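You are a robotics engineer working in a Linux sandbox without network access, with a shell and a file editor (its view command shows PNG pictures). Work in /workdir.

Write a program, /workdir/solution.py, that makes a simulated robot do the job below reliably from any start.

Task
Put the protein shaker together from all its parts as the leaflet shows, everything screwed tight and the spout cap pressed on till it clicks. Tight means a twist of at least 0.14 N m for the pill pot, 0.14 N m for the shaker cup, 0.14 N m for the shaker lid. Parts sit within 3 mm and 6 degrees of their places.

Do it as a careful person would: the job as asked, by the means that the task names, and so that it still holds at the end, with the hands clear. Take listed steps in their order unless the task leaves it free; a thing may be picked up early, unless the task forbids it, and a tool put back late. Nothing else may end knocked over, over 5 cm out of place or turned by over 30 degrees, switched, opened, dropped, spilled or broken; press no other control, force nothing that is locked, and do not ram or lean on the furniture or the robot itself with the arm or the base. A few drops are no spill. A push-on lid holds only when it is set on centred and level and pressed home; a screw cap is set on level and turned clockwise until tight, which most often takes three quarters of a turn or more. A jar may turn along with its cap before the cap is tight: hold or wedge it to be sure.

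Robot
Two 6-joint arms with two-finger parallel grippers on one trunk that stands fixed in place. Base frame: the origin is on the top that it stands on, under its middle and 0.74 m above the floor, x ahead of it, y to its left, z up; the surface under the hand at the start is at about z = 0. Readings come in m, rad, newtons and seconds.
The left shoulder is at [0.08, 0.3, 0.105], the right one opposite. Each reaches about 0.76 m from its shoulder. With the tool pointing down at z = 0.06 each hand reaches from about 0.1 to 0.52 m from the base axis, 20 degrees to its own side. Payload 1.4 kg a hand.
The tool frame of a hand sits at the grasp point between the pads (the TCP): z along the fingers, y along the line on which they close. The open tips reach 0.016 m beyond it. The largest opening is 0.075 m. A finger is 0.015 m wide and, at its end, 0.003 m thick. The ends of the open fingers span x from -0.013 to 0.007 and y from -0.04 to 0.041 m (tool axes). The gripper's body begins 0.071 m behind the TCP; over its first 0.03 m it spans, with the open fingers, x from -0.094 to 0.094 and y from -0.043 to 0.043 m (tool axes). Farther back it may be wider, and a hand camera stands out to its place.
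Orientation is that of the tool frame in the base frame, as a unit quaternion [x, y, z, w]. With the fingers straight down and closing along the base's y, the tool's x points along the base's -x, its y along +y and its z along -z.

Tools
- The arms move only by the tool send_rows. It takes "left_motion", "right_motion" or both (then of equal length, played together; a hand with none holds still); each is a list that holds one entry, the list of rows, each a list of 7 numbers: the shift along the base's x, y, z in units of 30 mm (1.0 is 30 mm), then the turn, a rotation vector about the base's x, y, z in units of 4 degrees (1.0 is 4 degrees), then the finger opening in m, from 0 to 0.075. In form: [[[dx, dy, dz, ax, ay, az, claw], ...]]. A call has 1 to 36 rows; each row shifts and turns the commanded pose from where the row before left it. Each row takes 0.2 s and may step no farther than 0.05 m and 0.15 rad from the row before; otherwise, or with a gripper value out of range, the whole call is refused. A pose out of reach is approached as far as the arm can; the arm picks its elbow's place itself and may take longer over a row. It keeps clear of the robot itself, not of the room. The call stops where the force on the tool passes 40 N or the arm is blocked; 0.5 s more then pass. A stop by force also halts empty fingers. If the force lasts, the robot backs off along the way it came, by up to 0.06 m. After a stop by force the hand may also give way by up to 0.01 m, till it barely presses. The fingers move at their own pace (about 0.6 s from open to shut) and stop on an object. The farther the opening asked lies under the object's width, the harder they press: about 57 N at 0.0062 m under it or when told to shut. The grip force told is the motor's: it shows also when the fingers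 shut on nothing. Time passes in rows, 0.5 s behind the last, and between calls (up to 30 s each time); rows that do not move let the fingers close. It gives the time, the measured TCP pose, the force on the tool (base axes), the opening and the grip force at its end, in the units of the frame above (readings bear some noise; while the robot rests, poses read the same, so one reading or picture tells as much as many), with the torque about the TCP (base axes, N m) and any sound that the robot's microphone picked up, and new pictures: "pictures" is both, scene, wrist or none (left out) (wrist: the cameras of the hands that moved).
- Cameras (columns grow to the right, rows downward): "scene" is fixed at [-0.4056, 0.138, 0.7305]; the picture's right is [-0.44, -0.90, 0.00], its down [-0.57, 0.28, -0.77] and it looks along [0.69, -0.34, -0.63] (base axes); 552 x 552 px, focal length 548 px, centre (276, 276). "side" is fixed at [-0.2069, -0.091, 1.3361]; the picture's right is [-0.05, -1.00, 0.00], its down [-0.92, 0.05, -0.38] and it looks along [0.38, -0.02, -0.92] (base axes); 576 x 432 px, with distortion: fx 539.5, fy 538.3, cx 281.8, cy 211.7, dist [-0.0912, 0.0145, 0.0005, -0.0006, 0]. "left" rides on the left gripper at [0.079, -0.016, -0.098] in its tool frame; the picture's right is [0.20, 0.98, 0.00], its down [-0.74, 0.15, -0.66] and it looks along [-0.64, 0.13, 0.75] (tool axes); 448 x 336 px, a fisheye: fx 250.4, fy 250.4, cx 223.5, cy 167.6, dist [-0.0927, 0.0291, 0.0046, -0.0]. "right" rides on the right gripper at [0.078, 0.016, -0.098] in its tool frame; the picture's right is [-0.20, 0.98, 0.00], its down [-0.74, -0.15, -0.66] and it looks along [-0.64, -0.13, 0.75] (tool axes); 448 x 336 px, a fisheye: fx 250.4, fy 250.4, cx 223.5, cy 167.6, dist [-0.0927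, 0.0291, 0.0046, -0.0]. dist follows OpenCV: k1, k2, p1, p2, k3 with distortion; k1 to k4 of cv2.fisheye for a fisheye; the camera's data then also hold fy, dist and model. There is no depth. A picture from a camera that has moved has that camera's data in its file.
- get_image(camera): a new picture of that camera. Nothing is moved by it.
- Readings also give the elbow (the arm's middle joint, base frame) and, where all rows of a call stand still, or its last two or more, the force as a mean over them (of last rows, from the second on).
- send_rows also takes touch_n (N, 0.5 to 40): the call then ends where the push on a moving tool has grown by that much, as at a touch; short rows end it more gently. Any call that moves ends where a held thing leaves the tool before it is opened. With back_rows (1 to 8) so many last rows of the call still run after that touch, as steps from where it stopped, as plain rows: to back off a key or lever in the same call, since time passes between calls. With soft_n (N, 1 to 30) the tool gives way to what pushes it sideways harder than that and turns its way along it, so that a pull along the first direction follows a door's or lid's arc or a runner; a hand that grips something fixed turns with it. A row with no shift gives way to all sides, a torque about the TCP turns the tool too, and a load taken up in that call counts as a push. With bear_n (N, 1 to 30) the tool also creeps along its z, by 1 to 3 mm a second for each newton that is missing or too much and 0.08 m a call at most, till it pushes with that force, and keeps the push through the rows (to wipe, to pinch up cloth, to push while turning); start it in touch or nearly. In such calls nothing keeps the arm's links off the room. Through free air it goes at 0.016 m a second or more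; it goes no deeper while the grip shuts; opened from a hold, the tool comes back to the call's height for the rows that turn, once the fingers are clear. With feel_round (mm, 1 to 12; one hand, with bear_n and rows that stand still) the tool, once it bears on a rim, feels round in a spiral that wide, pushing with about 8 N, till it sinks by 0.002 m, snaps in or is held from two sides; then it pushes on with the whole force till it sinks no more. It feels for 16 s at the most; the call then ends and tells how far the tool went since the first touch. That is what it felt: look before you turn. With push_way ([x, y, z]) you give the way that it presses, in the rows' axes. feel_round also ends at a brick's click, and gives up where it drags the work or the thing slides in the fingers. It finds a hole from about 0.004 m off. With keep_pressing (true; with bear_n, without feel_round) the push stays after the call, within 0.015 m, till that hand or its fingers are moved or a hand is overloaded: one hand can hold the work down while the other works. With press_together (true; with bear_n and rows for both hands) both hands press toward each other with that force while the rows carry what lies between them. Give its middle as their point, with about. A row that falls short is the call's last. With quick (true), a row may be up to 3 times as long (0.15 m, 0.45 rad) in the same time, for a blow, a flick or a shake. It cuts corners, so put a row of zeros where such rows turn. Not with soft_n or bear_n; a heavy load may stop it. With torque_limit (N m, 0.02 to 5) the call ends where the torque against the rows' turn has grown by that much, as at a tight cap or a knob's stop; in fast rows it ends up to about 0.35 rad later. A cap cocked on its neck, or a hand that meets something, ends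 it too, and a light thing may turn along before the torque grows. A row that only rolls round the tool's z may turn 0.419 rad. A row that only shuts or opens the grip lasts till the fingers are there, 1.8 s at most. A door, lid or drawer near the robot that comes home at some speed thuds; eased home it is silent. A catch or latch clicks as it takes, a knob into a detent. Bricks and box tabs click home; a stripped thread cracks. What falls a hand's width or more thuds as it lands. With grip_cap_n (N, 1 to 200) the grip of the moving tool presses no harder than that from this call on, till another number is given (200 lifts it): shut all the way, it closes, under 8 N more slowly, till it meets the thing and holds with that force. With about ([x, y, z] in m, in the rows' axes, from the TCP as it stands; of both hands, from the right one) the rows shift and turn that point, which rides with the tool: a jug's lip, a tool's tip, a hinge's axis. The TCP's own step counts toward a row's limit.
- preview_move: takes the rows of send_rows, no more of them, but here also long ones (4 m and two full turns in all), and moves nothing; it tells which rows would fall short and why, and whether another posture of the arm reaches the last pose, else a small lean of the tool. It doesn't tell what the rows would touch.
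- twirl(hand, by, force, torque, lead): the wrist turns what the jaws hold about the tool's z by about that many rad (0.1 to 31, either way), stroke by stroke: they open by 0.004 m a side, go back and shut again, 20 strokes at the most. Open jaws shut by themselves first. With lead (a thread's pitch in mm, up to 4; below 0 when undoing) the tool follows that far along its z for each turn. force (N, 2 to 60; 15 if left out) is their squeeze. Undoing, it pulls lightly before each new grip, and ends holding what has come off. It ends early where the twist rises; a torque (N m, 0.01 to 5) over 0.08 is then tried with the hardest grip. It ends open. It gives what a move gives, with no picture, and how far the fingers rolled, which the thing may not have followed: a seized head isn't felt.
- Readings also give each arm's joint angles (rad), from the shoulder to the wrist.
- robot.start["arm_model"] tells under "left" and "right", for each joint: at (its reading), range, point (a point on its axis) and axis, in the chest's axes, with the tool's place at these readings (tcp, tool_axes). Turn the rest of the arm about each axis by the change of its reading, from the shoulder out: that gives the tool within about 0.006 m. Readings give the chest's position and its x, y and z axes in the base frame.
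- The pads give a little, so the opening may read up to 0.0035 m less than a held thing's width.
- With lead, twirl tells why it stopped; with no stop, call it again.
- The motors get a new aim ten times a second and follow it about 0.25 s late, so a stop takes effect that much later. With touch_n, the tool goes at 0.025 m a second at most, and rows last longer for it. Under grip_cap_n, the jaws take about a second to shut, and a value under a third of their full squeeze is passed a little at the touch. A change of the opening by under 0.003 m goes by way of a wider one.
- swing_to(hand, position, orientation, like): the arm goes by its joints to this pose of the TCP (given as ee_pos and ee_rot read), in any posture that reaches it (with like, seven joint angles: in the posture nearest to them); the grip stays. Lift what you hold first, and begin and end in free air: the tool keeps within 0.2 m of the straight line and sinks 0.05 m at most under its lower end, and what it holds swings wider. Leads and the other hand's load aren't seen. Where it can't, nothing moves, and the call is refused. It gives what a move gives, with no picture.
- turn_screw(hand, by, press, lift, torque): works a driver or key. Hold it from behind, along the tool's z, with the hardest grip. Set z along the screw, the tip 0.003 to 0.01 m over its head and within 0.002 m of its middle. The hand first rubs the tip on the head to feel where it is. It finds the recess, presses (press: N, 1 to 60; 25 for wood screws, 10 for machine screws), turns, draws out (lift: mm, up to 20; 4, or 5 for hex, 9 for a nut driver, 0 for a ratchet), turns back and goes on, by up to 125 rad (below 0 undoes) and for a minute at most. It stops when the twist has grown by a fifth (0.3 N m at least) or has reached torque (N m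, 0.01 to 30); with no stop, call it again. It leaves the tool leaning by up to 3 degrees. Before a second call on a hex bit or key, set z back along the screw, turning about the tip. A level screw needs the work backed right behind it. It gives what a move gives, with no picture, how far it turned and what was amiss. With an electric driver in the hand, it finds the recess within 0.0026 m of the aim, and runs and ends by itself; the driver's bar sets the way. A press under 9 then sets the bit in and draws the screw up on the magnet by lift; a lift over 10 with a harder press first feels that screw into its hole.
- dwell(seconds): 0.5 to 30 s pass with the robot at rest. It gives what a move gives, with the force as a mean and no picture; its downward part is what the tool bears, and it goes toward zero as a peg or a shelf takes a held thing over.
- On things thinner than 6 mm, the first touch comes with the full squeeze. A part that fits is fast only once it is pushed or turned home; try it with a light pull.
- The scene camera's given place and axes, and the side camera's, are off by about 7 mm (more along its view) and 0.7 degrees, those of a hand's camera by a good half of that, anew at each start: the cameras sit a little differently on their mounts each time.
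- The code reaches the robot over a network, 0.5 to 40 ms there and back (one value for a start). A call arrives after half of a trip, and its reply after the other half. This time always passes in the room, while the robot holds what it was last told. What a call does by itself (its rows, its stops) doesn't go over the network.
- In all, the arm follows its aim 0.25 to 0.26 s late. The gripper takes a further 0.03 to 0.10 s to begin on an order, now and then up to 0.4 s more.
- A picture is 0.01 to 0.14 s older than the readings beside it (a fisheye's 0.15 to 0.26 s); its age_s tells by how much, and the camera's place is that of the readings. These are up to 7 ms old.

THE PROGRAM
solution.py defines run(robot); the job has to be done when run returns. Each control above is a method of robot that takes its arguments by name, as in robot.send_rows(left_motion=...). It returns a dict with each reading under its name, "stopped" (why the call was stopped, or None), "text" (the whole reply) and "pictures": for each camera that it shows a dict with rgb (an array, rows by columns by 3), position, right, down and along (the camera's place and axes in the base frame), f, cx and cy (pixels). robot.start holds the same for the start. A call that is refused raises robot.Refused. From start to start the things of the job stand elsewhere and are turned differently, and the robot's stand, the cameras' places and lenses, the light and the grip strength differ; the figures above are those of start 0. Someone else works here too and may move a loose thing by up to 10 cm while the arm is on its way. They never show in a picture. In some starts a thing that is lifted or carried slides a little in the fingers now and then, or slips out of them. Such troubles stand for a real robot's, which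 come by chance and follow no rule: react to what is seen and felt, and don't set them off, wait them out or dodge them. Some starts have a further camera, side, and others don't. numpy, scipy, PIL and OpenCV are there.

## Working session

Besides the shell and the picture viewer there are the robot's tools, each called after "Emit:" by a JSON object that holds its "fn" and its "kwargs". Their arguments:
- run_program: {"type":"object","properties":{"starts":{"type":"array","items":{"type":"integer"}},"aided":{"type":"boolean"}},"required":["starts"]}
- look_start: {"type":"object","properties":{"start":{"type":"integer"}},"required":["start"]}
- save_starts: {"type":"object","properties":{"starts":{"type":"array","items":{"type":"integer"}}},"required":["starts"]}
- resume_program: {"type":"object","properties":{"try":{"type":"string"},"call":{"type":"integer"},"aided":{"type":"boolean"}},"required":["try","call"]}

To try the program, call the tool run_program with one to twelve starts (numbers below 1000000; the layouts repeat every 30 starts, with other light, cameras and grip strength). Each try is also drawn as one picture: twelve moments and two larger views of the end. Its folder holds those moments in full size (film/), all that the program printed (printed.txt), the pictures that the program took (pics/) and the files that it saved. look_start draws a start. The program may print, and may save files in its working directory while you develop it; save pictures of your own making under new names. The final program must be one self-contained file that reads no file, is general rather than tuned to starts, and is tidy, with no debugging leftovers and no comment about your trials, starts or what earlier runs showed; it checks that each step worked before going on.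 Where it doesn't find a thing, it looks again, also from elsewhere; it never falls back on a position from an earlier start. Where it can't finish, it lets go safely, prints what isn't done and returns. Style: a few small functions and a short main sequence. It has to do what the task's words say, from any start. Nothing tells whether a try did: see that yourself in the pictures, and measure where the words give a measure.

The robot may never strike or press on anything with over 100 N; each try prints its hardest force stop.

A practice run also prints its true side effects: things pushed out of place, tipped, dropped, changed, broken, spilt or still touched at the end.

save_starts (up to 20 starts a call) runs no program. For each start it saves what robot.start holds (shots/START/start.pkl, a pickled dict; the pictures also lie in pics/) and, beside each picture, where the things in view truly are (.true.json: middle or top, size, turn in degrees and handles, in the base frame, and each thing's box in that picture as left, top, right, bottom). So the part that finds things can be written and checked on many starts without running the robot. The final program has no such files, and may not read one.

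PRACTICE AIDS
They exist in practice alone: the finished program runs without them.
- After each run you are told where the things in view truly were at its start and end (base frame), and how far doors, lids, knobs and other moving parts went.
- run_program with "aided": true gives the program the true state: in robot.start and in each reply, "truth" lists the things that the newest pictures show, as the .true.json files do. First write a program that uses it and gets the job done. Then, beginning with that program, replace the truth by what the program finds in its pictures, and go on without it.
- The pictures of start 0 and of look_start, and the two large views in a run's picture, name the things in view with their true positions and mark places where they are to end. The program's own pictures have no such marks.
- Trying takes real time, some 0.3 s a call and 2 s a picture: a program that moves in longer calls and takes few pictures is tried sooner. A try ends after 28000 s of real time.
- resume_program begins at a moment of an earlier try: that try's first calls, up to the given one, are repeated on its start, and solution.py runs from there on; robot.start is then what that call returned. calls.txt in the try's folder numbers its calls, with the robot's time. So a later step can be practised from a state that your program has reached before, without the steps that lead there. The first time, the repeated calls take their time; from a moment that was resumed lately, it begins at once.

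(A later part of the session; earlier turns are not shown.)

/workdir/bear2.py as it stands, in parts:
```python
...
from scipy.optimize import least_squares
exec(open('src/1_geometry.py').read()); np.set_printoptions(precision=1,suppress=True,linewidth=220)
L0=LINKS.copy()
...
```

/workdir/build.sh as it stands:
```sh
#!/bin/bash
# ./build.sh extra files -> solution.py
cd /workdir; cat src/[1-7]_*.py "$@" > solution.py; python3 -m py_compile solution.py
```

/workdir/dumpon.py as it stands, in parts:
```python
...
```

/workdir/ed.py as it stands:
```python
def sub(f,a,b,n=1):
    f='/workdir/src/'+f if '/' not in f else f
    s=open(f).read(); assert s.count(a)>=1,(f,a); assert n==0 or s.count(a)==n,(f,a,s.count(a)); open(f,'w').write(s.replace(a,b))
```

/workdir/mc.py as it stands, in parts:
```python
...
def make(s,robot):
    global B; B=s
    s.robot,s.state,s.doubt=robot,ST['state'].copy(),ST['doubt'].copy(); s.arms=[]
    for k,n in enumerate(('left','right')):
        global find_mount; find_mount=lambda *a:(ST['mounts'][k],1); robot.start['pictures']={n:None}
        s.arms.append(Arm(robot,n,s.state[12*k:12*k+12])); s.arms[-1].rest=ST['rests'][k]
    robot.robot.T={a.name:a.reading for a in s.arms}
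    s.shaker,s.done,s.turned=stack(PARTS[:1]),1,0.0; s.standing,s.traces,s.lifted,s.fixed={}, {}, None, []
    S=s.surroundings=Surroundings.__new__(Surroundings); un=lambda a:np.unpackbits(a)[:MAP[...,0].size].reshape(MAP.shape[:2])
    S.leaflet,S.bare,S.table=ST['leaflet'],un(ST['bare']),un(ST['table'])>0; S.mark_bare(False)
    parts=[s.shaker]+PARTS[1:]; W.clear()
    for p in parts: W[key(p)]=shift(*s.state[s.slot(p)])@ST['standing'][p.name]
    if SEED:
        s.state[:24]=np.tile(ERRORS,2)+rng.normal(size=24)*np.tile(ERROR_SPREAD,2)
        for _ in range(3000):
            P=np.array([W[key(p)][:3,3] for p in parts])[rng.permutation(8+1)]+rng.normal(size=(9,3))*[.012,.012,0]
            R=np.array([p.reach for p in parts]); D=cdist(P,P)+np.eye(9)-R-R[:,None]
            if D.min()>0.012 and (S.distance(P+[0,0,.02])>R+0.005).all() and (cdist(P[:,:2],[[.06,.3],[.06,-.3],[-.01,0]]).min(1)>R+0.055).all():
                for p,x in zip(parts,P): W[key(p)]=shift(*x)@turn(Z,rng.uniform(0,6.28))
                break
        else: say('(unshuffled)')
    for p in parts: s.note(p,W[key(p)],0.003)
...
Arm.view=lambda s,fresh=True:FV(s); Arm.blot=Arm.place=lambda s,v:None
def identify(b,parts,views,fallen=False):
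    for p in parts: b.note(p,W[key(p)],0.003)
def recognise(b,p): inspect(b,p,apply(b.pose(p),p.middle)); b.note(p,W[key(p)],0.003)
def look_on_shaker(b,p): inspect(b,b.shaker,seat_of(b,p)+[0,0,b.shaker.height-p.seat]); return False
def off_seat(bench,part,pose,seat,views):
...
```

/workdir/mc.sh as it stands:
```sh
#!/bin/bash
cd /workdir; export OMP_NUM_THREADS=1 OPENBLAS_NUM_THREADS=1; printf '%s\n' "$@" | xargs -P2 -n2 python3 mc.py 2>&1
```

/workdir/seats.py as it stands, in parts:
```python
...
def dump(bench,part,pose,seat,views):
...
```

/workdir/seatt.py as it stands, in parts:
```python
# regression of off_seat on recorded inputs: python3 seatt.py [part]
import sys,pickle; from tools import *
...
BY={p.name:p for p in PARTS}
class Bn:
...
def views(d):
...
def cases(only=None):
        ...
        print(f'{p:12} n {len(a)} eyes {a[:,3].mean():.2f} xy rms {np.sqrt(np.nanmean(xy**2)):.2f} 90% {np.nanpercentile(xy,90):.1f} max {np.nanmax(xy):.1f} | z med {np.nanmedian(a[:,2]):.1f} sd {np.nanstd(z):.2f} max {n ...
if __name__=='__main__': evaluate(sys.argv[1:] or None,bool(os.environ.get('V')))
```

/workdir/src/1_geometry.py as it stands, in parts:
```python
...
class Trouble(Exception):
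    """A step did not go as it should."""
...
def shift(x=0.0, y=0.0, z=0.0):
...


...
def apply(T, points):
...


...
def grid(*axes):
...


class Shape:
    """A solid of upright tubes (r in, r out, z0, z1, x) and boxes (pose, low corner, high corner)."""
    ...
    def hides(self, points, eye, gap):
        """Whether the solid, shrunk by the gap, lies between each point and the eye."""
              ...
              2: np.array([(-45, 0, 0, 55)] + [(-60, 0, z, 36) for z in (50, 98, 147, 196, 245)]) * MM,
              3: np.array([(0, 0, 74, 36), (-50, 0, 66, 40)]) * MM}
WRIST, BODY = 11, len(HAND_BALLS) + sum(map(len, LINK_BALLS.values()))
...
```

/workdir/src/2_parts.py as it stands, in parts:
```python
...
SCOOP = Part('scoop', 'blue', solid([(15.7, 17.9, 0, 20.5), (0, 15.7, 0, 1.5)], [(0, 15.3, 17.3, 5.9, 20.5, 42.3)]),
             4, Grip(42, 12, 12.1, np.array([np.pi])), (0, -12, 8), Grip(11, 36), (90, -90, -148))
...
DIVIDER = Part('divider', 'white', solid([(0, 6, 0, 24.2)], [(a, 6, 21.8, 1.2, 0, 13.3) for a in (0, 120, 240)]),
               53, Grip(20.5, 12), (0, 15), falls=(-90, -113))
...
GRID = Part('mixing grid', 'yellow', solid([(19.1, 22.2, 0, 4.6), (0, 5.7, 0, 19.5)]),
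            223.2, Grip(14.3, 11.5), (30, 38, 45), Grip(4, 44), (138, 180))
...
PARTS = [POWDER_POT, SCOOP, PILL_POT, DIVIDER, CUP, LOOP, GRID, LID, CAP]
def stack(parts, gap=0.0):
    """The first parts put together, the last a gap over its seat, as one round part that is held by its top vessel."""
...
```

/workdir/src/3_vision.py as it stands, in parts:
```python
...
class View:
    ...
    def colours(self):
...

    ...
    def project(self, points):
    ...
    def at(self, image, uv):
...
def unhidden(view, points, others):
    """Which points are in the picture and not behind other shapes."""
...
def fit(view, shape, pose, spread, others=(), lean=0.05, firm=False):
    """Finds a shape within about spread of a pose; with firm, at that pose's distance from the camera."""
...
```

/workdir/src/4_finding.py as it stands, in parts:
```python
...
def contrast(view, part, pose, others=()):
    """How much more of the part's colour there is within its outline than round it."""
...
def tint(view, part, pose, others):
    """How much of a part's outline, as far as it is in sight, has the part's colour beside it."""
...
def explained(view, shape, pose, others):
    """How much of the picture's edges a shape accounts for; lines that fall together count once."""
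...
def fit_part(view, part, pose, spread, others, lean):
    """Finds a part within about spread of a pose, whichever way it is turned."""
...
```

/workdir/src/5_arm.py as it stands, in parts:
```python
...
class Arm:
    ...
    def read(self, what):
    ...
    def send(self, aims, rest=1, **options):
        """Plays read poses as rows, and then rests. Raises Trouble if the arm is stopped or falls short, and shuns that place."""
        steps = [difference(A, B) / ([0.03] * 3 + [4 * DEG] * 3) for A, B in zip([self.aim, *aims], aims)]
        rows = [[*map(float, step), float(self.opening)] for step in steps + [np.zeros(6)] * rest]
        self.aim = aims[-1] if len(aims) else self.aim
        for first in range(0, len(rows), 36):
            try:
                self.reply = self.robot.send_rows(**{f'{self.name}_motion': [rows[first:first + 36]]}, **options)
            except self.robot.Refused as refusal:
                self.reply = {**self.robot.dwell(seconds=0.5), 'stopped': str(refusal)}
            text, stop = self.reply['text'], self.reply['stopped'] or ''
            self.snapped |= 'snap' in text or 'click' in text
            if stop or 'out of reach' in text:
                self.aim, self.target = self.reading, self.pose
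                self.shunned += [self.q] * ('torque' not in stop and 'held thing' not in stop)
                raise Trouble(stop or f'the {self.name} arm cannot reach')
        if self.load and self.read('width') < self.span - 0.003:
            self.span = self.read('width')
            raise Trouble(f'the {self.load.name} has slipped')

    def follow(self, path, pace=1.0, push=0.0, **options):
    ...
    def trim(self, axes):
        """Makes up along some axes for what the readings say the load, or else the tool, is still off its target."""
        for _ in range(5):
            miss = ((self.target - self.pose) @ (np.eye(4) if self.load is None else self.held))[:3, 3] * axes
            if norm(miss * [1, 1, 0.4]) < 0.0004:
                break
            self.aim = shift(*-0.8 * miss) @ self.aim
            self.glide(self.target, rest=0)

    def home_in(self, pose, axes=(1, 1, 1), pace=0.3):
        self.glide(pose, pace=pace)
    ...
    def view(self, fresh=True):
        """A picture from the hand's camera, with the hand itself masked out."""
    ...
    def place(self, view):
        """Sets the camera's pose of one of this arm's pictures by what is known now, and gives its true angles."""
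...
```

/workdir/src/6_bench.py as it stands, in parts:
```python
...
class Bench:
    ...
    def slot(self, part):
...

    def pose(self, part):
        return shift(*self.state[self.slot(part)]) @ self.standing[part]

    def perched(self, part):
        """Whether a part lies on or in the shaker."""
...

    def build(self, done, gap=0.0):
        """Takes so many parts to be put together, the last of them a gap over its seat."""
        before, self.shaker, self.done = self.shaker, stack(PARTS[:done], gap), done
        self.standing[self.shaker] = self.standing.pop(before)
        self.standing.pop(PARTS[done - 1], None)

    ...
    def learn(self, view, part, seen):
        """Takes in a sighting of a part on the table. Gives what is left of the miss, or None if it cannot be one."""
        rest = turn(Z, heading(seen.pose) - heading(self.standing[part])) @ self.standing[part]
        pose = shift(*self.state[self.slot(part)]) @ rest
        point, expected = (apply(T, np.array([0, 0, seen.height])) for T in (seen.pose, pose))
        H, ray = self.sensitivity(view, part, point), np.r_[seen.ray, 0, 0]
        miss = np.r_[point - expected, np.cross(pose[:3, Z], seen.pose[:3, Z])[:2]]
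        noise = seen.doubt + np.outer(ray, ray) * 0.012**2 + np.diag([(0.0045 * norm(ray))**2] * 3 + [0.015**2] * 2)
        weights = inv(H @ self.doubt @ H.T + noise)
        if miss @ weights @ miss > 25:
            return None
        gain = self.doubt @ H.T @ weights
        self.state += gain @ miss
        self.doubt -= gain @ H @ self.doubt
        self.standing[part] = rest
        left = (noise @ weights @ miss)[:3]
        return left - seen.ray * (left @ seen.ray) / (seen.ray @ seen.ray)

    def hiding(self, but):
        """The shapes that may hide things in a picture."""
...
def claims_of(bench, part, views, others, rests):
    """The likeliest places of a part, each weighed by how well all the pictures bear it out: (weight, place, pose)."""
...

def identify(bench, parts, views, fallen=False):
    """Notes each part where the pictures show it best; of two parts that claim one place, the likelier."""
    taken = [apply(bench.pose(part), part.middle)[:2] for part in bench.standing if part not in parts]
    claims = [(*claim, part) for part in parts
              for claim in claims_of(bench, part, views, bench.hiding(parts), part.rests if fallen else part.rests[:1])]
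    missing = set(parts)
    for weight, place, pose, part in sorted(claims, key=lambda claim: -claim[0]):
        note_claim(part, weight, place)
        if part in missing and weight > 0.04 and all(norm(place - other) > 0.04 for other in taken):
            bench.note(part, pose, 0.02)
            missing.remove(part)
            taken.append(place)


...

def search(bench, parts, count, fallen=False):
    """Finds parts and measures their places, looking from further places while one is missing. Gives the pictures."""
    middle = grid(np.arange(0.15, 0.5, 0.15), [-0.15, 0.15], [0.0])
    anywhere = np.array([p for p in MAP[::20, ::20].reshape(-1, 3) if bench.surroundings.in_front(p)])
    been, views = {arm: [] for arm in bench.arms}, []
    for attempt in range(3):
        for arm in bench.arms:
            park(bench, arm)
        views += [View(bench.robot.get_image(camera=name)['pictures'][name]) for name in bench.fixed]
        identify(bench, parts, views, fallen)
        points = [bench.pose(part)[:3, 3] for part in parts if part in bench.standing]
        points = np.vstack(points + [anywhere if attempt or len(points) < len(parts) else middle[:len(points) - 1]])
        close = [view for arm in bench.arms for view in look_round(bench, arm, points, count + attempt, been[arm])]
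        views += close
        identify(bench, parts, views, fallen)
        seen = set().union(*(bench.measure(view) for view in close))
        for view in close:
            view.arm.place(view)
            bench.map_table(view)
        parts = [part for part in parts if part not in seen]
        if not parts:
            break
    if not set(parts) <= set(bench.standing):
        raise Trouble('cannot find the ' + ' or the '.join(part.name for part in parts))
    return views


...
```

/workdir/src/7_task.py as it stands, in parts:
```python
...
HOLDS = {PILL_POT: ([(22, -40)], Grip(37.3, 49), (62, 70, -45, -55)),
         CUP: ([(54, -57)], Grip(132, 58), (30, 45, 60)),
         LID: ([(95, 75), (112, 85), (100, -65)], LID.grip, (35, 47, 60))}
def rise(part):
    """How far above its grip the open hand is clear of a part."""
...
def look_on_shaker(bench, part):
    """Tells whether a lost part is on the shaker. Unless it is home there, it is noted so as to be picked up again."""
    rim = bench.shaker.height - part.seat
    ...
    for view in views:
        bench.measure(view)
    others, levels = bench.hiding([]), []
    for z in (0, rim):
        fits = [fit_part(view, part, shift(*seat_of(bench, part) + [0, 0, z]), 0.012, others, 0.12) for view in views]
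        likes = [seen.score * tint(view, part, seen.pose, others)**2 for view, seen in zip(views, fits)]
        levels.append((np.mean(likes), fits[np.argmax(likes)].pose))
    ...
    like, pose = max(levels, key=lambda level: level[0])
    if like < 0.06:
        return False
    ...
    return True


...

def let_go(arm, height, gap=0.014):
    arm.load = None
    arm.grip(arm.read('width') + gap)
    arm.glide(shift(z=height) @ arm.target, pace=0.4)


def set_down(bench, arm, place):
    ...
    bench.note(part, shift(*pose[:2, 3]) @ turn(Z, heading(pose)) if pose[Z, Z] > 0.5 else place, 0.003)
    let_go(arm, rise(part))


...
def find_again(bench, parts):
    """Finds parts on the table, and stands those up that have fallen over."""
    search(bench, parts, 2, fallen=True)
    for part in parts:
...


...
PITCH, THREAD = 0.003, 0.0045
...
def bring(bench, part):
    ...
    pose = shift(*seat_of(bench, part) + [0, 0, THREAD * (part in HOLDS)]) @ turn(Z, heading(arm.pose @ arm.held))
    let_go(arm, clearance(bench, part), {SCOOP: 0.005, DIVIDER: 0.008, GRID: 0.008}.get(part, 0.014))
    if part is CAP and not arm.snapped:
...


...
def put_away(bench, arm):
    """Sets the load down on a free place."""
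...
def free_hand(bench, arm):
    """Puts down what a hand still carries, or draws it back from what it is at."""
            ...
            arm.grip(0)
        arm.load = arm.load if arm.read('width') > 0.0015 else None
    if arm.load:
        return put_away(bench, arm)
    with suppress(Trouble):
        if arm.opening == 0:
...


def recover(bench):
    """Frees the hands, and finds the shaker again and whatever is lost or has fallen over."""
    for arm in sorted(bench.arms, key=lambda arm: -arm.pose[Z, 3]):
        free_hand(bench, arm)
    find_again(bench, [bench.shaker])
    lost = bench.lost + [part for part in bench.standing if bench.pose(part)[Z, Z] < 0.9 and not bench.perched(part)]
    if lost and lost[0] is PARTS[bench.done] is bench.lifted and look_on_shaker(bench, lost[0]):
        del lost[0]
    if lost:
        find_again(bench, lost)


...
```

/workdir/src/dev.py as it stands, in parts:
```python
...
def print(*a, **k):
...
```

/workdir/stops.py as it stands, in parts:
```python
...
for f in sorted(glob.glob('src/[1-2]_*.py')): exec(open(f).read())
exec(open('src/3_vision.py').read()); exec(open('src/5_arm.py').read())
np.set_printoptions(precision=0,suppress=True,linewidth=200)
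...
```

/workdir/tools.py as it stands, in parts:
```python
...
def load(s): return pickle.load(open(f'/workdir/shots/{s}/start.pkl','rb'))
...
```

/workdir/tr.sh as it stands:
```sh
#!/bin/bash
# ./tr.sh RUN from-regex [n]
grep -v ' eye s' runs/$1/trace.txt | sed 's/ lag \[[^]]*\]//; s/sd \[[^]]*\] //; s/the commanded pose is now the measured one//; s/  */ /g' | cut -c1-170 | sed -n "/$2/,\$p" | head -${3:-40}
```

```bash
cd /workdir; cp -r src old/src_c11; cp solution.py old/solution_039.py; python3 - <<'E'
from ed import sub
sub('1_geometry.py','(-50, 0, 66, 40)','(-62, 0, 74, 41)')
sub('5_arm.py','''                raise Trouble(stop or f'the {self.name} arm cannot reach')
        if self.load and''','''                raise Trouble(stop or f'the {self.name} arm cannot reach')
        if len(aims) and 'leant on' in self.reply['text']:
            self.shunned.append(self.q)
            raise Trouble('an arm has met something')
        if self.load and''')
sub('5_arm.py','''            if norm(miss * [1, 1, 0.4]) < 0.0004:
                break
''','''            if norm(miss * [1, 1, 0.4]) < 0.0004:
                break
            if norm(miss) > 0.012:
                self.shunned.append(self.q)
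                raise Trouble(f'the {self.name} hand has met something')
''')
sub('6_bench.py','''def identify(bench, parts, views, fallen=False):
    """Notes each part where the pictures show it best; of two parts that claim one place, the likelier."""
    taken = [apply(bench.pose(part), part.middle)[:2] for part in bench.standing if part not in parts]
    claims = [(*claim, part) for part in parts
              for claim in claims_of(bench, part, views, bench.hiding(parts), part.rests if fallen else part.rests[:1])]
    missing = set(parts)
''','''def identify(bench, parts, views, before=None):
    """Notes each part where the pictures show it best; of two parts that claim one place, the likelier.

    With before, the places of those that were not lost, the parts may also have fallen over."""
    def odds(part, place, pose):
        stayed = part in (before or ()) and norm(place - before[part]) < 0.04
        return (2 if stayed else 1) * (1 if pose[Z, Z] > 0.9 or part is bench.lifted else 0.6)

    taken, missing = [bench.place(part) for part in bench.standing if part not in parts], set(parts)
    claims = [(weight * odds(part, place, pose), place, pose, part) for part in parts for weight, place, pose
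              in claims_of(bench, part, views, bench.hiding(parts), part.rests[:1] if before is None else part.rests)]
''')
sub('6_bench.py','def search(bench, parts, count, fallen=False):','def search(bench, parts, count, before=None):')
sub('6_bench.py','identify(bench, parts, views, fallen)','identify(bench, parts, views, before)',2)
sub('6_bench.py','''    def pose(self, part):
        return shift(*self.state[self.slot(part)]) @ self.standing[part]
''','''    def place(self, part):
        """Where the middle of a part is, seen from above, or was last."""
        return self.state[self.slot(part)]

    def pose(self, part):
        return shift(*self.place(part)) @ self.standing[part]
''')
sub('6_bench.py','pose = shift(*self.state[self.slot(part)]) @ rest','pose = shift(*self.place(part)) @ rest')
sub('7_task.py','search(bench, parts, 2, fallen=True)','search(bench, parts, 2, {part: bench.place(part) for part in parts if part in bench.standing})')
E
grep -n "lifted\|traces" src/[1-7]*.py; ls -la ons; pgrep -af dumpon
```

```text
src/6_bench.py:14:        self.standing, self.traces, self.lifted = {}, {}, None
src/6_bench.py:32:        return max([0.012] + [min(part.height, 0.06 if part in self.traces else 1) for part in self.lost]) + 0.008
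src/6_bench.py:51:        self.doubt[k], self.doubt[:, k], self.traces[part] = 0, 0, ()
src/6_bench.py:57:            self.traces[part] = self.posts(part)
src/6_bench.py:135:                         + [post for part in self.lost if part not in skip for post in self.traces.get(part, ())])
src/6_bench.py:332:        return (2 if stayed else 1) * (1 if pose[Z, Z] > 0.9 or part is bench.lifted else 0.6)
src/7_task.py:341:    bench.lifted, arm.load, arm.held, arm.span = part, part, inv(arm.pose) @ pose, arm.read('width')
src/7_task.py:463:        if part is bench.lifted or bench.pose(part)[Z, Z] < 0.9:
src/7_task.py:701:    if lost and lost[0] is PARTS[bench.done] is bench.lifted and look_on_shaker(bench, lost[0]):
total 26316
drwxr-xr-x  2 agent agent     4096 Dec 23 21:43 .
drwxr-xr-x 15 agent agent     4096 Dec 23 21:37 ..
-rw-r--r--  1 agent agent  1420254 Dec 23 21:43 038_start46.pkl
-rw-r--r--  1 agent agent 14170308 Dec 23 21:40 039_start60.pkl
-rw-r--r--  1 agent agent  4253151 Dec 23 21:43 039_start72.pkl
-rw-r--r--  1 agent agent  7087694 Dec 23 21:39 039_start77.pkl
14281 xargs -P2 -L1 python3 dumpon.py
```

```bash
cd /workdir; cat > ont.py <<'E'
# features of look_on_shaker on recorded views: python3 ont.py -> on_feats.pkl
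import sys; sys.argv=sys.argv[:1]
exec(open('seatt.py').read().split("if __name__")[0])
def inside_share(view, part, pose, others=()):
    middle, reach = np.array([0, 0, part.height / 2]), np.hypot(part.reach, part.height / 2) + 0.006
    eye = apply(inv(pose), view.eye)
    axes, across = np.linalg.svd((middle - eye)[None])[2], np.linspace(-reach, reach, 40)
    plane = middle + grid([0.0], across, across) @ axes
    behind = eye + (plane - eye) * (1 + reach / norm(middle - eye))
    inside = part.shape.hides(behind, eye, 0)
    points = apply(pose, eye + (plane - eye) * (1 - 0.5 * reach / norm(middle - eye)))
    shown = unhidden(view, points, others)
    c = view.at(view.colours[part.colour], view.project(points))
    return c[inside&shown].mean() if (inside&shown).any() else 0.0
def feats(part,shape,spose,others0,V):
    height=shape.tubes[:,3].max(); rim=height-part.seat; seat=spose[:3,3]+[0,0,part.seat]; out=[]
    for z in (0,rim):
        row=[]
        for v in V:
            sp=fit(v,shape,spose,0.004,others0,lean=0.01).pose
            others=others0+[(shape,spose)]
            seen=fit_part(v,part,shift(*seat+[0,0,z]),0.012,others,0.12)
            e1=explained(v,part.shape,seen.pose,others); e2=explained(v,shape,sp,others0+[(part.shape,seen.pose)]); e0=explained(v,shape,sp,others0)
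            row.append((seen.score,tint(v,part,seen.pose,others),inside_share(v,part,seen.pose,others),contrast(v,part,seen.pose,others),e1,e2-e0,*(seen.pose[:3,3]-seat)*1e3,np.degrees(np.arccos(min(seen.pose[2,2],1)))))
        out.append(row)
    return np.array(out)
R=[]
for f in sorted(glob.glob('ons/*.pkl')):
    for d in pickle.load(open(f,'rb')):
        p=BY[d['part']]; R.append(('on',f[4:-4],d['k'],p.name,bool(norm(d['true'][:2])<0.02),feats(p,Shape(d['tubes']),d['shaker'],Bn(d).hiding([]),views(d))))
        print(R[-1][:5],d['true']*1e3,flush=True)
for run,d in cases():
    if d['held']: continue
    p=BY[d['part']]; V=views(d); o=Bn(d).hiding([]); k=PARTS.index(p)
    R.append(('seat',run,d['k'],p.name,True,feats(p,Shape(d['tubes']),d['shaker'],o,V)))
    if k<8: R.append(('seat',run,d['k'],PARTS[k+1].name,False,feats(PARTS[k+1],stack(PARTS[:k+1],THREAD*(p in HOLDS)).shape,d['shaker'],o,V)))
pickle.dump(R,open('on_feats.pkl','wb')); print(len(R))
E
ls seats | wc -l; du -sh seats; time OMP_NUM_THREADS=1 python3 ont.py; pgrep -af dumpon
```

```text
10
352M	seats
('on', '038_start46', 183, 'scoop', True) [2. 0. 0.]
('on', '039_start60', 472, 'carry loop', False) [ 170.9 -255.9 -213.4]
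('on', '039_start60', 619, 'lid', False) [  21. -154. -222.]
('on', '039_start60', 644, 'lid', False) [  21. -154. -222.]
('on', '039_start60', 669, 'lid', False) [  21. -154. -222.]
('on', '039_start60', 693, 'lid', False) [  21. -154. -222.]
('on', '039_start60', 719, 'lid', False) [  21. -154. -222.]
('on', '039_start60', 743, 'lid', False) [  21. -154. -222.]
('on', '039_start60', 768, 'lid', False) [  21. -154. -222.]
('on', '039_start60', 802, 'lid', False) [  22. -153. -222.]
('on', '039_start60', 826, 'lid', False) [  21. -151. -222.]
('on', '039_start72', 350, 'divider', False) [-109.2  -18.8  -53. ]
('on', '039_start72', 374, 'divider', False) [-109.2  -18.8  -53. ]
('on', '039_start72', 712, 'mixing grid', False) [-126.   201.  -223.2]
('on', '039_start77', 523, 'carry loop', False) [ -83.8   71.6 -213.4]
('on', '039_start77', 697, 'lid', False) [  53.  124. -222.]
('on', '039_start77', 723, 'lid', False) [  53.  124. -222.]
('on', '039_start77', 749, 'lid', False) [  53.  124. -222.]
('on', '039_start77', 771, 'lid', False) [  53.  124. -222.]
142
14281 xargs -P2 -L1 python3 dumpon.py
real	2m26.946s
user	2m23.641s
sys	0m1.396s
```

```bash
cd /workdir; cat > ont2.py <<'E'
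import pickle,numpy as np
np.set_printoptions(precision=2,suppress=True,linewidth=200)
R=pickle.load(open('on_feats.pkl','rb'))
tests={'old':lambda F:(F[...,0]*F[...,1]**2).mean(1).max(),
 'in':lambda F:(F[...,0]*F[...,2]**2).mean(1).max(),
 'in med':lambda F:np.median(F[...,0]*F[...,2]**2,1).max(),
 'in*tint':lambda F:(F[...,0]*F[...,2]*F[...,1]).mean(1).max(),
 'con':lambda F:(F[...,0]*F[...,3]).mean(1).max(),
 'diff':lambda F:np.maximum(F[...,4]+np.nan_to_num(F[...,5],neginf=0),-20).mean(1).max()}
for name in dict.fromkeys(r[3] for r in R):
    print('==',name)
    for t,f in tests.items():
        P=np.sort([f(r[5]) for r in R if r[3]==name and r[4]]); N=np.sort([f(r[5]) for r in R if r[3]==name and not r[4]])[::-1]
        print(f'  {t:8} pos',len(P),P[:4],'neg',len(N),N[:4])
E
python3 ont2.py 2>&1 | grep -v Warn
```

```text
== scoop
  old      pos 11 [0.14 0.15 0.18 0.2 ] neg 0 []
  in       pos 11 [0.11 0.11 0.14 0.15] neg 0 []
  in med   pos 11 [0.11 0.14 0.14 0.15] neg 0 []
  in*tint  pos 11 [0.12 0.14 0.15 0.17] neg 0 []
  con      pos 11 [0.04 0.06 0.07 0.07] neg 0 []
  diff     pos 11 [3.05 3.38 3.47 5.52] neg 0 []
== carry loop
  old      pos 7 [0.42 0.45 0.45 0.48] neg 10 [0. 0. 0. 0.]
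  in       pos 7 [0.3  0.32 0.34 0.37] neg 10 [0. 0. 0. 0.]
  in med   pos 7 [0.3  0.32 0.34 0.37] neg 10 [0. 0. 0. 0.]
  in*tint  pos 7 [0.37 0.37 0.39 0.41] neg 10 [0. 0. 0. 0.]
  con      pos 7 [0.35 0.37 0.38 0.4 ] neg 10 [0. 0. 0. 0.]
  diff     pos 7 [14.94 19.88 23.2  24.69] neg 10 [ 8.1   3.61 -2.72 -3.29]
== lid
  old      pos 7 [0.25 0.26 0.26 0.29] neg 20 [0.25 0.22 0.2  0.19]
  in       pos 7 [0.22 0.24 0.25 0.29] neg 20 [0.2  0.18 0.18 0.1 ]
  in med   pos 7 [0.22 0.24 0.25 0.29] neg 20 [0.1  0.07 0.06 0.06]
  in*tint  pos 7 [0.23 0.25 0.25 0.29] neg 20 [0.22 0.19 0.19 0.11]
  con      pos 7 [0.09 0.15 0.16 0.16] neg 20 [0.03 0.03 0.01 0.  ]
  diff     pos 7 [20.22 20.93 21.04 21.08] neg 20 [6.96 3.95 3.63 3.5 ]
== divider
  old      pos 9 [0.   0.05 0.09 0.09] neg 12 [0.14 0.06 0.02 0.02]
  in       pos 9 [0.   0.02 0.02 0.03] neg 12 [0.09 0.01 0.   0.  ]
  in med   pos 9 [0.   0.02 0.02 0.03] neg 12 [0.09 0.01 0.   0.  ]
  in*tint  pos 9 [0.   0.03 0.04 0.05] neg 12 [0.11 0.03 0.01 0.01]
  con      pos 9 [0.02 0.05 0.07 0.07] neg 12 [0.05 0.   0.   0.  ]
  diff     pos 9 [-1.37 -0.    0.51  1.79] neg 12 [-0.47 -0.6  -1.34 -1.45]
== mixing grid
  old      pos 7 [0.05 0.09 0.1  0.17] neg 8 [0. 0. 0. 0.]
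  in       pos 7 [0.05 0.1  0.11 0.12] neg 8 [0. 0. 0. 0.]
  in med   pos 7 [0.05 0.1  0.11 0.12] neg 8 [0. 0. 0. 0.]
  in*tint  pos 7 [0.05 0.1  0.1  0.15] neg 8 [0. 0. 0. 0.]
  con      pos 7 [0.06 0.07 0.08 0.08] neg 8 [0. 0. 0. 0.]
  diff     pos 7 [ 8.38  8.78  9.72 11.09] neg 8 [6.45 4.83 4.21 3.43]
== pill pot
  old      pos 10 [0.34 0.39 0.41 0.41] neg 10 [0.07 0.01 0.   0.  ]
  in       pos 10 [0.31 0.38 0.39 0.4 ] neg 10 [0.01 0.   0.   0.  ]
  in med   pos 10 [0.31 0.38 0.39 0.4 ] neg 10 [0.01 0.   0.   0.  ]
  in*tint  pos 10 [0.33 0.38 0.4  0.41] neg 10 [0.03 0.   0.   0.  ]
  con      pos 10 [0.3  0.34 0.37 0.37] neg 10 [0.03 0.01 0.   0.  ]
  diff     pos 10 [28.7  29.79 31.11 34.7 ] neg 10 [8.08 7.4  3.69 3.34]
== cup
  old      pos 8 [0.22 0.26 0.28 0.28] neg 9 [0.01 0.   0.   0.  ]
  in       pos 8 [0.35 0.38 0.42 0.42] neg 9 [0. 0. 0. 0.]
  in med   pos 8 [0.35 0.38 0.42 0.42] neg 9 [0. 0. 0. 0.]
  in*tint  pos 8 [0.29 0.32 0.32 0.35] neg 9 [0. 0. 0. 0.]
  con      pos 8 [0.34 0.38 0.38 0.4 ] neg 9 [0.01 0.   0.   0.  ]
  diff     pos 8 [31.95 34.21 34.66 38.78] neg 9 [-6.08 -7.83 -7.91 -8.91]
== spout cap
  old      pos 7 [0.31 0.38 0.38 0.39] neg 7 [0.01 0.   0.   0.  ]
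  in       pos 7 [0.3  0.36 0.36 0.38] neg 7 [0.01 0.   0.   0.  ]
  in med   pos 7 [0.3  0.36 0.36 0.38] neg 7 [0.01 0.   0.   0.  ]
  in*tint  pos 7 [0.3  0.37 0.38 0.38] neg 7 [0.01 0.   0.   0.  ]
  con      pos 7 [0.29 0.31 0.31 0.36] neg 7 [0.03 0.02 0.01 0.  ]
  diff     pos 7 [ 9.18 10.94 11.9  12.01] neg 7 [4.33 3.61 2.58 1.96]
```

```bash
cd /workdir; python3 - <<'E' 2>&1 | grep -v Warn
import pickle,numpy as np
np.set_printoptions(precision=2,suppress=True,linewidth=200)
R=pickle.load(open('on_feats.pkl','rb'))
for r in R:
    F=r[5]; c=F[...,0]*F[...,3]; z=c.mean(1).argmax()
    if r[3] in('divider','scoop','lid') and (r[4] and c[z].mean()<0.16 or not r[4] and c[z].max()>0.02):
        k=c[z].argmax(); print(r[:5],'lvl',z,'sc',F[z,:,0],'tint',F[z,:,1],'con',F[z,:,3],'off',F[z,k,6:].round(0))
E
pgrep -af dumpon; ls ons
```

```text
('on', '038_start46', 183, 'scoop', True) lvl 1 sc [0.26 0.18 0.36] tint [0.69 0.1  0.  ] con [ 0.43  0.14 -0.02] off [-0. 16. 50.  7.]
('on', '039_start60', 619, 'lid', False) lvl 1 sc [0.49 0.2  0.32] tint [0.99 0.71 0.47] con [ 0.29 -0.15 -0.25] off [ 9. 15. 28.  3.]
('on', '039_start60', 743, 'lid', False) lvl 1 sc [0.35 0.23 0.51] tint [0.7  0.69 0.96] con [-0.12 -0.15  0.3 ] off [ 3. -7. 29.  3.]
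('on', '039_start60', 802, 'lid', False) lvl 1 sc [0.35 0.35 0.5 ] tint [0.43 0.46 0.98] con [-0.11 -0.07  0.3 ] off [11. 15. 29.  4.]
('seat', '036_start11', 140, 'scoop', True) lvl 1 sc [0.32 0.31] tint [0.21 0.73] con [0.24 0.43] off [ 6. -9. 35.  1.]
('seat', '036_start11', 385, 'divider', True) lvl 0 sc [0.   0.53] tint [0.   0.44] con [0.   0.19] off [-4.  1. -1.  1.]
('seat', '036_start13', 163, 'scoop', True) lvl 1 sc [0.13 0.36] tint [0.1  0.89] con [0.19 0.7 ] off [ 4. -4. 39.  5.]
('seat', '036_start13', 377, 'divider', True) lvl 0 sc [0.   0.56] tint [0.   0.56] con [0.   0.25] off [ 4.  2. -2.  2.]
('seat', '036_start13', 708, 'lid', True) lvl 0 sc [0.17 0.35] tint [1.   0.99] con [0.   0.85] off [-3. -0.  6.  0.]
('seat', '036_start14', 174, 'scoop', True) lvl 0 sc [0.12 0.56] tint [0.47 0.98] con [0.   0.28] off [ 2. -1.  4.  2.]
('seat', '036_start14', 452, 'divider', True) lvl 0 sc [0.   0.63] tint [0.   0.65] con [0.   0.34] off [ 5. -2. -1.  2.]
('seat', '036_start14', 687, 'lid', False) lvl 1 sc [0.26 0.15] tint [0.92 0.33] con [ 0.09 -0.17] off [-10. -11.  14.   6.]
('seat', '036_start15', 117, 'scoop', True) lvl 0 sc [0.47 0.42] tint [0.06 0.92] con [0.   0.27] off [-1.  2.  5.  3.]
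('seat', '036_start15', 183, 'divider', False) lvl 1 sc [0.31 0.1 ] tint [0.94 0.04] con [ 0.35 -0.06] off [ 8.  7. 29.  9.]
('seat', '036_start15', 322, 'divider', True) lvl 0 sc [0.51 0.56] tint [0.6  0.51] con [0.   0.25] off [ 3. -3. -3.  0.]
('seat', '036_start15', 629, 'lid', True) lvl 0 sc [0.14 0.4 ] tint [0.99 1.  ] con [0.   0.78] off [-3. -1.  6.  0.]
('seat', '036_start6', 103, 'scoop', True) lvl 1 sc [0.24 0.35] tint [0.05 0.99] con [-0.07  0.72] off [-1. -8. 39.  8.]
('seat', '036_start6', 270, 'divider', True) lvl 1 sc [0.3  0.66] tint [0.23 0.74] con [0.04 0.36] off [ 3. -0. -3.  0.]
('seat', '036_start6', 625, 'lid', True) lvl 0 sc [0.19 0.35] tint [0.91 0.99] con [-0.11  0.58] off [-1. -1.  5.  0.]
('seat', '036_start7', 107, 'scoop', True) lvl 1 sc [0.22 0.31] tint [0.13 0.85] con [0.07 0.64] off [ 6. -1. 38.  6.]
('seat', '036_start7', 392, 'divider', True) lvl 0 sc [0.  0.6] tint [0.   0.56] con [0.   0.26] off [ 1.  4. -3.  1.]
('seat', '037_start18', 95, 'scoop', True) lvl 0 sc [0.3  0.31] tint [0. 1.] con [0.   0.55] off [-0.  0.  2.  3.]
('seat', '037_start18', 327, 'divider', True) lvl 0 sc [0.43 0.74] tint [0.13 0.02] con [0.07 0.  ] off [-3. -1. -1.  0.]
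('seat', '037_start22', 131, 'scoop', True) lvl 1 sc [0.52 0.24] tint [0.04 0.81] con [-0.    0.75] off [-5. -7. 41.  8.]
('seat', '037_start22', 350, 'divider', True) lvl 0 sc [0.   0.62] tint [0.   0.58] con [0.   0.28] off [ 2. -2. -3.  0.]
('seat', '037_start23', 175, 'scoop', True) lvl 1 sc [0.27 0.27] tint [0.84 0.  ] con [0.47 0.06] off [ 4. 12. 27.  7.]
('seat', '037_start25', 99, 'scoop', True) lvl 1 sc [0.22 0.43] tint [0.72 0.02] con [ 0.66 -0.02] off [-9. -2. 41.  7.]
('seat', '037_start25', 310, 'divider', True) lvl 0 sc [0.68 0.  ] tint [0.87 0.  ] con [0.45 0.  ] off [-1.  2. -5.  1.]
('seat', '037_start25', 587, 'lid', True) lvl 1 sc [0.39 0.18] tint [0.99 1.  ] con [0.82 0.  ] off [ 0. -4.  5.  0.]
14281 xargs -P2 -L1 python3 dumpon.py
038_start46.pkl
039_start60.pkl
039_start72.pkl
039_start77.pkl
```

```bash
cd /workdir; python3 - <<'E' 2>&1 | grep -v Warn
import pickle,numpy as np
np.set_printoptions(precision=3,suppress=True,linewidth=200)
R=pickle.load(open('on_feats.pkl','rb'))
for name in dict.fromkeys(r[3] for r in R):
    inner=name in('scoop','divider','mixing grid')
    g=lambda F:(F[...,0]*np.maximum(F[...,1 if inner else 3],0)**2)
    f=lambda F:g(F).mean(1).max()
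    P=np.sort([f(r[5]) for r in R if r[3]==name and r[4]]); N=np.sort([f(r[5]) for r in R if r[3]==name and not r[4]])[::-1]
    zs=[]
    for r in R:
        if r[3]==name and r[4]:
            c=g(r[5]); z=c.mean(1).argmax(); zs.append(int(r[5][z,c[z].argmax(),8]))
    print(f'{name:12} pos',len(P),P[:4],'neg',len(N),N[:4],'z',zs)
E
./tr.sh 038_start46 '#17[0-9] ' 30
```

```text
scoop        pos 11 [0.142 0.154 0.176 0.201] neg 0 [] z [17, 3, 5, 3, 4, 5, 3, 1, 3, 4, 2]
carry loop   pos 7 [0.257 0.292 0.31  0.318] neg 10 [0. 0. 0. 0.] z [0, 1, 2, 1, 1, 0, 1]
lid          pos 7 [0.058 0.123 0.124 0.124] neg 20 [0.016 0.014 0.014 0.001] z [4, 6, 4, 5, 5, 5, 5]
divider      pos 9 [0.004 0.05  0.088 0.093] neg 12 [0.136 0.055 0.025 0.021] z [0, -2, -1, 3, -3, -2, -1, -3, -5]
mixing grid  pos 7 [0.052 0.09  0.096 0.174] neg 8 [0.001 0.    0.    0.   ] z [3, 0, 0, 4, 0, 7, 1]
pill pot     pos 10 [0.249 0.276 0.302 0.33 ] neg 10 [0.005 0.002 0.    0.   ] z [6, 6, 5, 6, 6, 5, 6, 5, 6, 5]
cup          pos 8 [0.257 0.301 0.302 0.31 ] neg 9 [0.002 0.    0.    0.   ] z [4, 5, 6, 5, 4, 5, 5, 5]
spout cap    pos 7 [0.202 0.227 0.235 0.266] neg 7 [0.004 0.002 0.    0.   ] z [0, 0, -1, 0, -1, 1, 1]
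#175 watch [-75. -25.] 0.230 worth 3.4 room 0.025 clear 0.393
#177 watch [45. 20.] 0.230 worth 3.3 room 0.031 clear 0.508
#179 watch [90. 35.] 0.230 worth 3.4 room 0.027 clear 0.508
#183 on shaker [28.3 17.2 0.3] [-1.1 2.1 5.8] lean 2
#183 on shaker [10.4 0.2 0. ] [ 4.2 12.3 45.2] lean 5
#183 l seated [ 0.3 -0.6 2.1] F [1.5 1.7 1.7] Tz -0.010 w 0.0745 true [2. 0. 0.] tilt 0 0 yaw -166.0 11.0
#183 == put_on pill pot t 589
#185 look right pill pot [0. 0.1 0.1] score 0.44 colour 0.97
#198 watch [-105. 42.] 0.280 worth 1.6 room 0.018 clear 0.016
#207 r [-0.4 0.1 24.1] F [2. 1. 0.2] Tz -0.010 w 0.0569 true [-1. 1. 24.] tilt 0 0 yaw 34.0 11.0
#214 r [-0.6 0.2 17.3] F [ 2.6 -0.7 -0.1] Tz 0.030 w 0.0569 true [-1. 1. 17.] tilt 1 0 yaw 34.0 11.0
#222 r [ 0.1 -0.3 10.5] F [3.2 1.4 0.3] Tz 0.020 w 0.0569 true [ 0. 0. 11.] tilt 0 0 yaw 34.0 11.0
#233 r [ 0.1 -0.4 4.5] F [0.9 0. 4.2] Tz -0.010 w 0.0569 true [-1. 0. 4.] tilt 1 1 yaw 33.0 11.0
#234 r lowered [0. 0. 4.5] F [0.9 0.2 3.7] Tz -0.010 w 0.0569 true [-1. -1. 4.] tilt 1 1 yaw 33.0 11.0
#238 l seated [-1. -0.4 3.7] F [-1.5 0.2 0.9] Tz 0.020 w 0.0745 true [0. 0. 5.] tilt 0 0 yaw 33.0 11.0
#238 == tighten pill pot t 656
#238 twist right 12.260 [ -90. 70. -40. -100.]
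#241 look right shaker [-0.2 0.2 0.1] score 0.62 colour 0.92
#250 r hold [0. 0. 0.] F [ 0.6 0.8 -0.3] Tz 0.010 w 0.0563 true [ 337. -201. 0.] tilt 0 0 yaw 11.0 103.0
#252 look left shaker [0.2 0.1 2.5] score 0.31 colour 0.61
#261 l hold [0. 0. 0.] F [0.6 0.1 0.3] Tz 0.030 w 0.0489 true [ 337. -201. 0.] tilt 0 0 yaw 11.0 103.0
#264 l stroke 60 of 0 [0. 0. 0.] F [-3.7 4.9 -0.7] Tz 0.070 w 0.0489 true [0. 0. 4.] tilt 0 0 yaw -26.0 11.0
#270 l stroke 60 of 60 [0. 0. 0.] F [-2.3 3.6 0.4] Tz 0.000 w 0.0486 true [0. 0. 4.] tilt 0 0 yaw -86.0 11.0
#276 l stroke 60 of 120 [0. 0. 0.] F [-3.7 2.6 -0.8] Tz 0.050 w 0.0492 true [ 0. -1. 3.] tilt 1 0 yaw -146.0 11.0
#282 l stroke 60 of 180 [0. 0. 0.] F [-0.8 1.8 0.4] Tz -0.070 w 0.0488 true [ 0. -1. 3.] tilt 1 1 yaw 155.0 11.0
#288 l stroke 60 of 241 [0. 0. 0.] F [-4.7 4.9 0.3] Tz 0.060 w 0.0488 true [0. 0. 2.] tilt 0 0 yaw 96.0 11.0
#294 l stroke 60 of 301 [0. 0. 0.] F [-3.5 4.1 0.3] Tz 0.090 w 0.0492 true [ 0. -1. 2.] tilt 1 0 yaw 37.0 11.0
#300 l stroke 60 of 361 [0. 0. 0.] F [-2.2 0.5 1. ] Tz 0.080 w 0.0484 true [0. 0. 1.] tilt 0 0 yaw -23.0 11.0
#306 l stroke 60 of 421 [0. 0. 0.] F [-0.1 -1.4 2.1] Tz 0.060 w 0.049 true [0. 0. 1.] tilt 0 0 yaw -79.0 11.0
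#312 l stroke 60 of 481 [0. 0. 0.] F [-5.2 4.6 0. ] Tz 0.160 w 0.0488 true [ 1. -1. 0.] tilt 1 1 yaw -137.0 11.0
```

```bash
cd /workdir; python3 - <<'E'
from ed import sub
sub('7_task.py','''    others, levels = bench.hiding([]), []
''','''    others, levels = bench.hiding([]), []
    shows = tint if part in (SCOOP, DIVIDER, GRID) else contrast
''')
sub('7_task.py','seen.score * tint(view, part, seen.pose, others)**2 for view','seen.score * max(shows(view, part, seen.pose, others), 0)**2 for view')
sub('7_task.py','if like < 0.06:','if like < 0.05:')
sub('6_bench.py','self.standing, self.traces, self.lifted = {}, {}, None','self.standing, self.traces, self.lifted, self.at_shaker = {}, {}, None, False')
sub('6_bench.py','''    def build(self, done''','''    def release(self, arm):
        """Takes a hand's load to have left it, and keeps in mind where that was."""
        part, place, arm.load = arm.load, (arm.pose @ arm.held)[:2, 3], None
        self.traces[part], self.at_shaker = [(*place, part.reach, part.height)], norm(place - self.place(self.shaker)) < 0.07

    def build(self, done''')
sub('7_task.py','''def let_go(arm, height, gap=0.014):
    arm.load = None
''','''def let_go(bench, arm, height, gap=0.014):
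    bench.release(arm)
''')
sub('7_task.py','let_go(arm, rise(part))','let_go(bench, arm, rise(part))')
sub('7_task.py','let_go(arm, clearance','let_go(bench, arm, clearance')
sub('7_task.py','''        arm.load = arm.load if arm.read('width') > 0.0015 else None
    if arm.load:
        return put_away(bench, arm)
''','''        if arm.read('width') > 0.0015:
            return put_away(bench, arm)
        bench.release(arm)
''')
sub('7_task.py','''def recover(bench):
    """Frees the hands, and finds the shaker again and whatever is lost or has fallen over."""
    for arm in sorted(bench.arms, key=lambda arm: -arm.pose[Z, 3]):
        free_hand(bench, arm)
    find_again(bench, [bench.shaker])
    lost = bench.lost + [part for part in bench.standing if bench.pose(part)[Z, Z] < 0.9 and not bench.perched(part)]
    if lost and lost[0] is PARTS[bench.done] is bench.lifted and look_on_shaker(bench, lost[0]):
        del lost[0]
    if lost:
        find_again(bench, lost)
''','''def recover(bench, attempt):
    """Frees the hands, and finds the shaker again and whatever is lost or has fallen over.

    A part that left the hand at the shaker is looked for there first, except at every third attempt."""
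    for arm in sorted(bench.arms, key=lambda arm: -arm.pose[Z, 3]):
        free_hand(bench, arm)
    wanted = [bench.shaker] + [part for part in PARTS[bench.done:] if part not in bench.standing
                               or bench.pose(part)[Z, Z] < 0.9 and not bench.perched(part)]
    if wanted[1:] and wanted[1] is PARTS[bench.done] is bench.lifted and bench.at_shaker and attempt % 3:
        find_again(bench, [wanted.pop(0)])
        if look_on_shaker(bench, wanted[0]):
            del wanted[0]
    if wanted:
        find_again(bench, wanted)
''')
sub('7_task.py','recover(bench)\n            step','recover(bench, attempt)\n            step')
E
sed -i 's/def identify(b,parts,views,fallen=False)/def identify(b,parts,views,before=None)/; s/s.lifted,s.fixed={}, {}, None, \[\]/s.lifted,s.fixed,s.at_shaker={}, {}, None, [], False/' mc.py; grep -n "at_shaker" mc.py src/*.py | cut -c1-160; pgrep -af dumpon
```

```text
mc.py:32:    s.shaker,s.done,s.turned=stack(PARTS[:1]),1,0.0; s.standing,s.traces,s.lifted,s.fixed,s.at_shaker={}, {}, None, [], False
src/6_bench.py:14:        self.standing, self.traces, self.lifted, self.at_shaker = {}, {}, None, False
src/6_bench.py:63:        self.traces[part], self.at_shaker = [(*place, part.reach, part.height)], norm(place - self.place(self.shaker)) < 0.07
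src/7_task.py:89:    picks, at_shaker = [Pick(-1, None, None, 0, 0)], -1
src/7_task.py:97:                at_shaker = max(at_shaker, seating)
src/7_task.py:99:    return best._replace(room=min(best.room, twisting)), min(at_shaker, twisting)
src/7_task.py:118:            best, at_shaker = plan(bench, part)
src/7_task.py:119:            if at_shaker < -0.03:
src/7_task.py:121:            worth += 3 * min(at_shaker, 0.012) + 0.5 * max(best.room, -0.01) - 0.02 * (best.room < ENOUGH)
src/7_task.py:704:    if wanted[1:] and wanted[1] is PARTS[bench.done] is bench.lifted and bench.at_shaker and attempt % 3:
src/old_task.py:49:    plans, at_shaker = [], -1
src/old_task.py:58:            at_shaker = max(at_shaker, seating)
src/old_task.py:59:    return max(plans, key=lambda p: p.room, default=Plan(-1, None, 0, 0)), at_shaker
src/old_task.py:71:        best, at_shaker = plan(bench, PARTS[k])
src/old_task.py:72:        worth += max(best.room, -0.02) if at_shaker > ENOUGH else -1
14281 xargs -P2 -L1 python3 dumpon.py
```

```bash
cd /workdir; pkill xargs; pkill -f dumpon.py; sed -i 's/def look_on_shaker(b,p)/def look_on_shaker(b,p)/' mc.py; ./build.sh src/dev.py; time (./mc.sh 69:0 60:0 ; FAULT=0.1 ./mc.sh 77:1 81:2 46:3 52:4 63:5 124:6); ls runs/039_start60 | head; head -5 runs/039_start60/calls.txt | cut -c1-300
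```

```text
69:0 ok picks 11 room -2 cpu 33 ROUTE travel/pick/pick r 0.012  [24. -5.] [25 40]
60:0 ok picks 9 room 6 cpu 25 
77:1 ok picks 12 room 12 cpu 44 MOVED shaker; !shaker?.; MOVED carry loop; !carry loop?.
46:3 ok picks 13 room 10 cpu 49 MOVED scoop; !scoop?.; MOVED cup; !cup?.
52:4 ok picks 14 room 4 cpu 50 MOVED carry loop; !carry loop?.; MOVED mixing grid; !mixing grid?.; DROP spout cap 0; !.; ROUTE travel/set_down/set_down r 0.012 none [ 4. 29.] [23 22]
81:2 ok picks 11 room 8 cpu 74 MOVED shaker; !shaker?.; ROUTE park/pick/pick l 0.012 none [24. 11.] [22 40]; DROP spout cap 0; !.
63:5 FAIL picks 14 room -2 cpu 67 DROP cup 90; !.; DROP lid 136; !.; MOVED lid; !lid?.; MOVED lid; !lid?.; ROUTE watch/inspect/recognise l 0.012  [ 28. -10.] [35 25]; !fallen lid cannot be gripped.; !fallen lid cannot be gripped.; ROUTE watch/inspect/recognise l 0.012  [ 30. -10.] [ 5 34]; !fallen lid cannot be gripped.; !fallen lid cannot be gripped.; ROUTE watch/inspect/recognise l 0.012  [ 20. -10.] [40 25]; !fallen lid cannot be gripped.; ROUTE watch/inspect/recognise l 0.012  [ 25. -10.] [ 5 25]; !fallen lid cannot be gripped.; ROUTE watch/inspect/recognise l 0.012  [ 14. -10.] [33 25]; !fallen lid cannot be gripped.; ! Not done: put on lid, tighten lid, put on spout cap.
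124:6 ok picks 9 room 10 cpu 35 
calls.txt
film
film.png
log.pkl
pics
printed.txt
solution.py
state.pkl
trace.txt
1 16.4 s send_rows
2 17.1 s send_rows
3 23.9 s send_rows
4 29.3 s send_rows
5 30.0 s send_rows
real	4m20.324s
user	6m16.474s
sys	0m1.898s
```

```bash
cd /workdir
./build.sh src/dev.py src/drop.py
```

```text
(no output)
```

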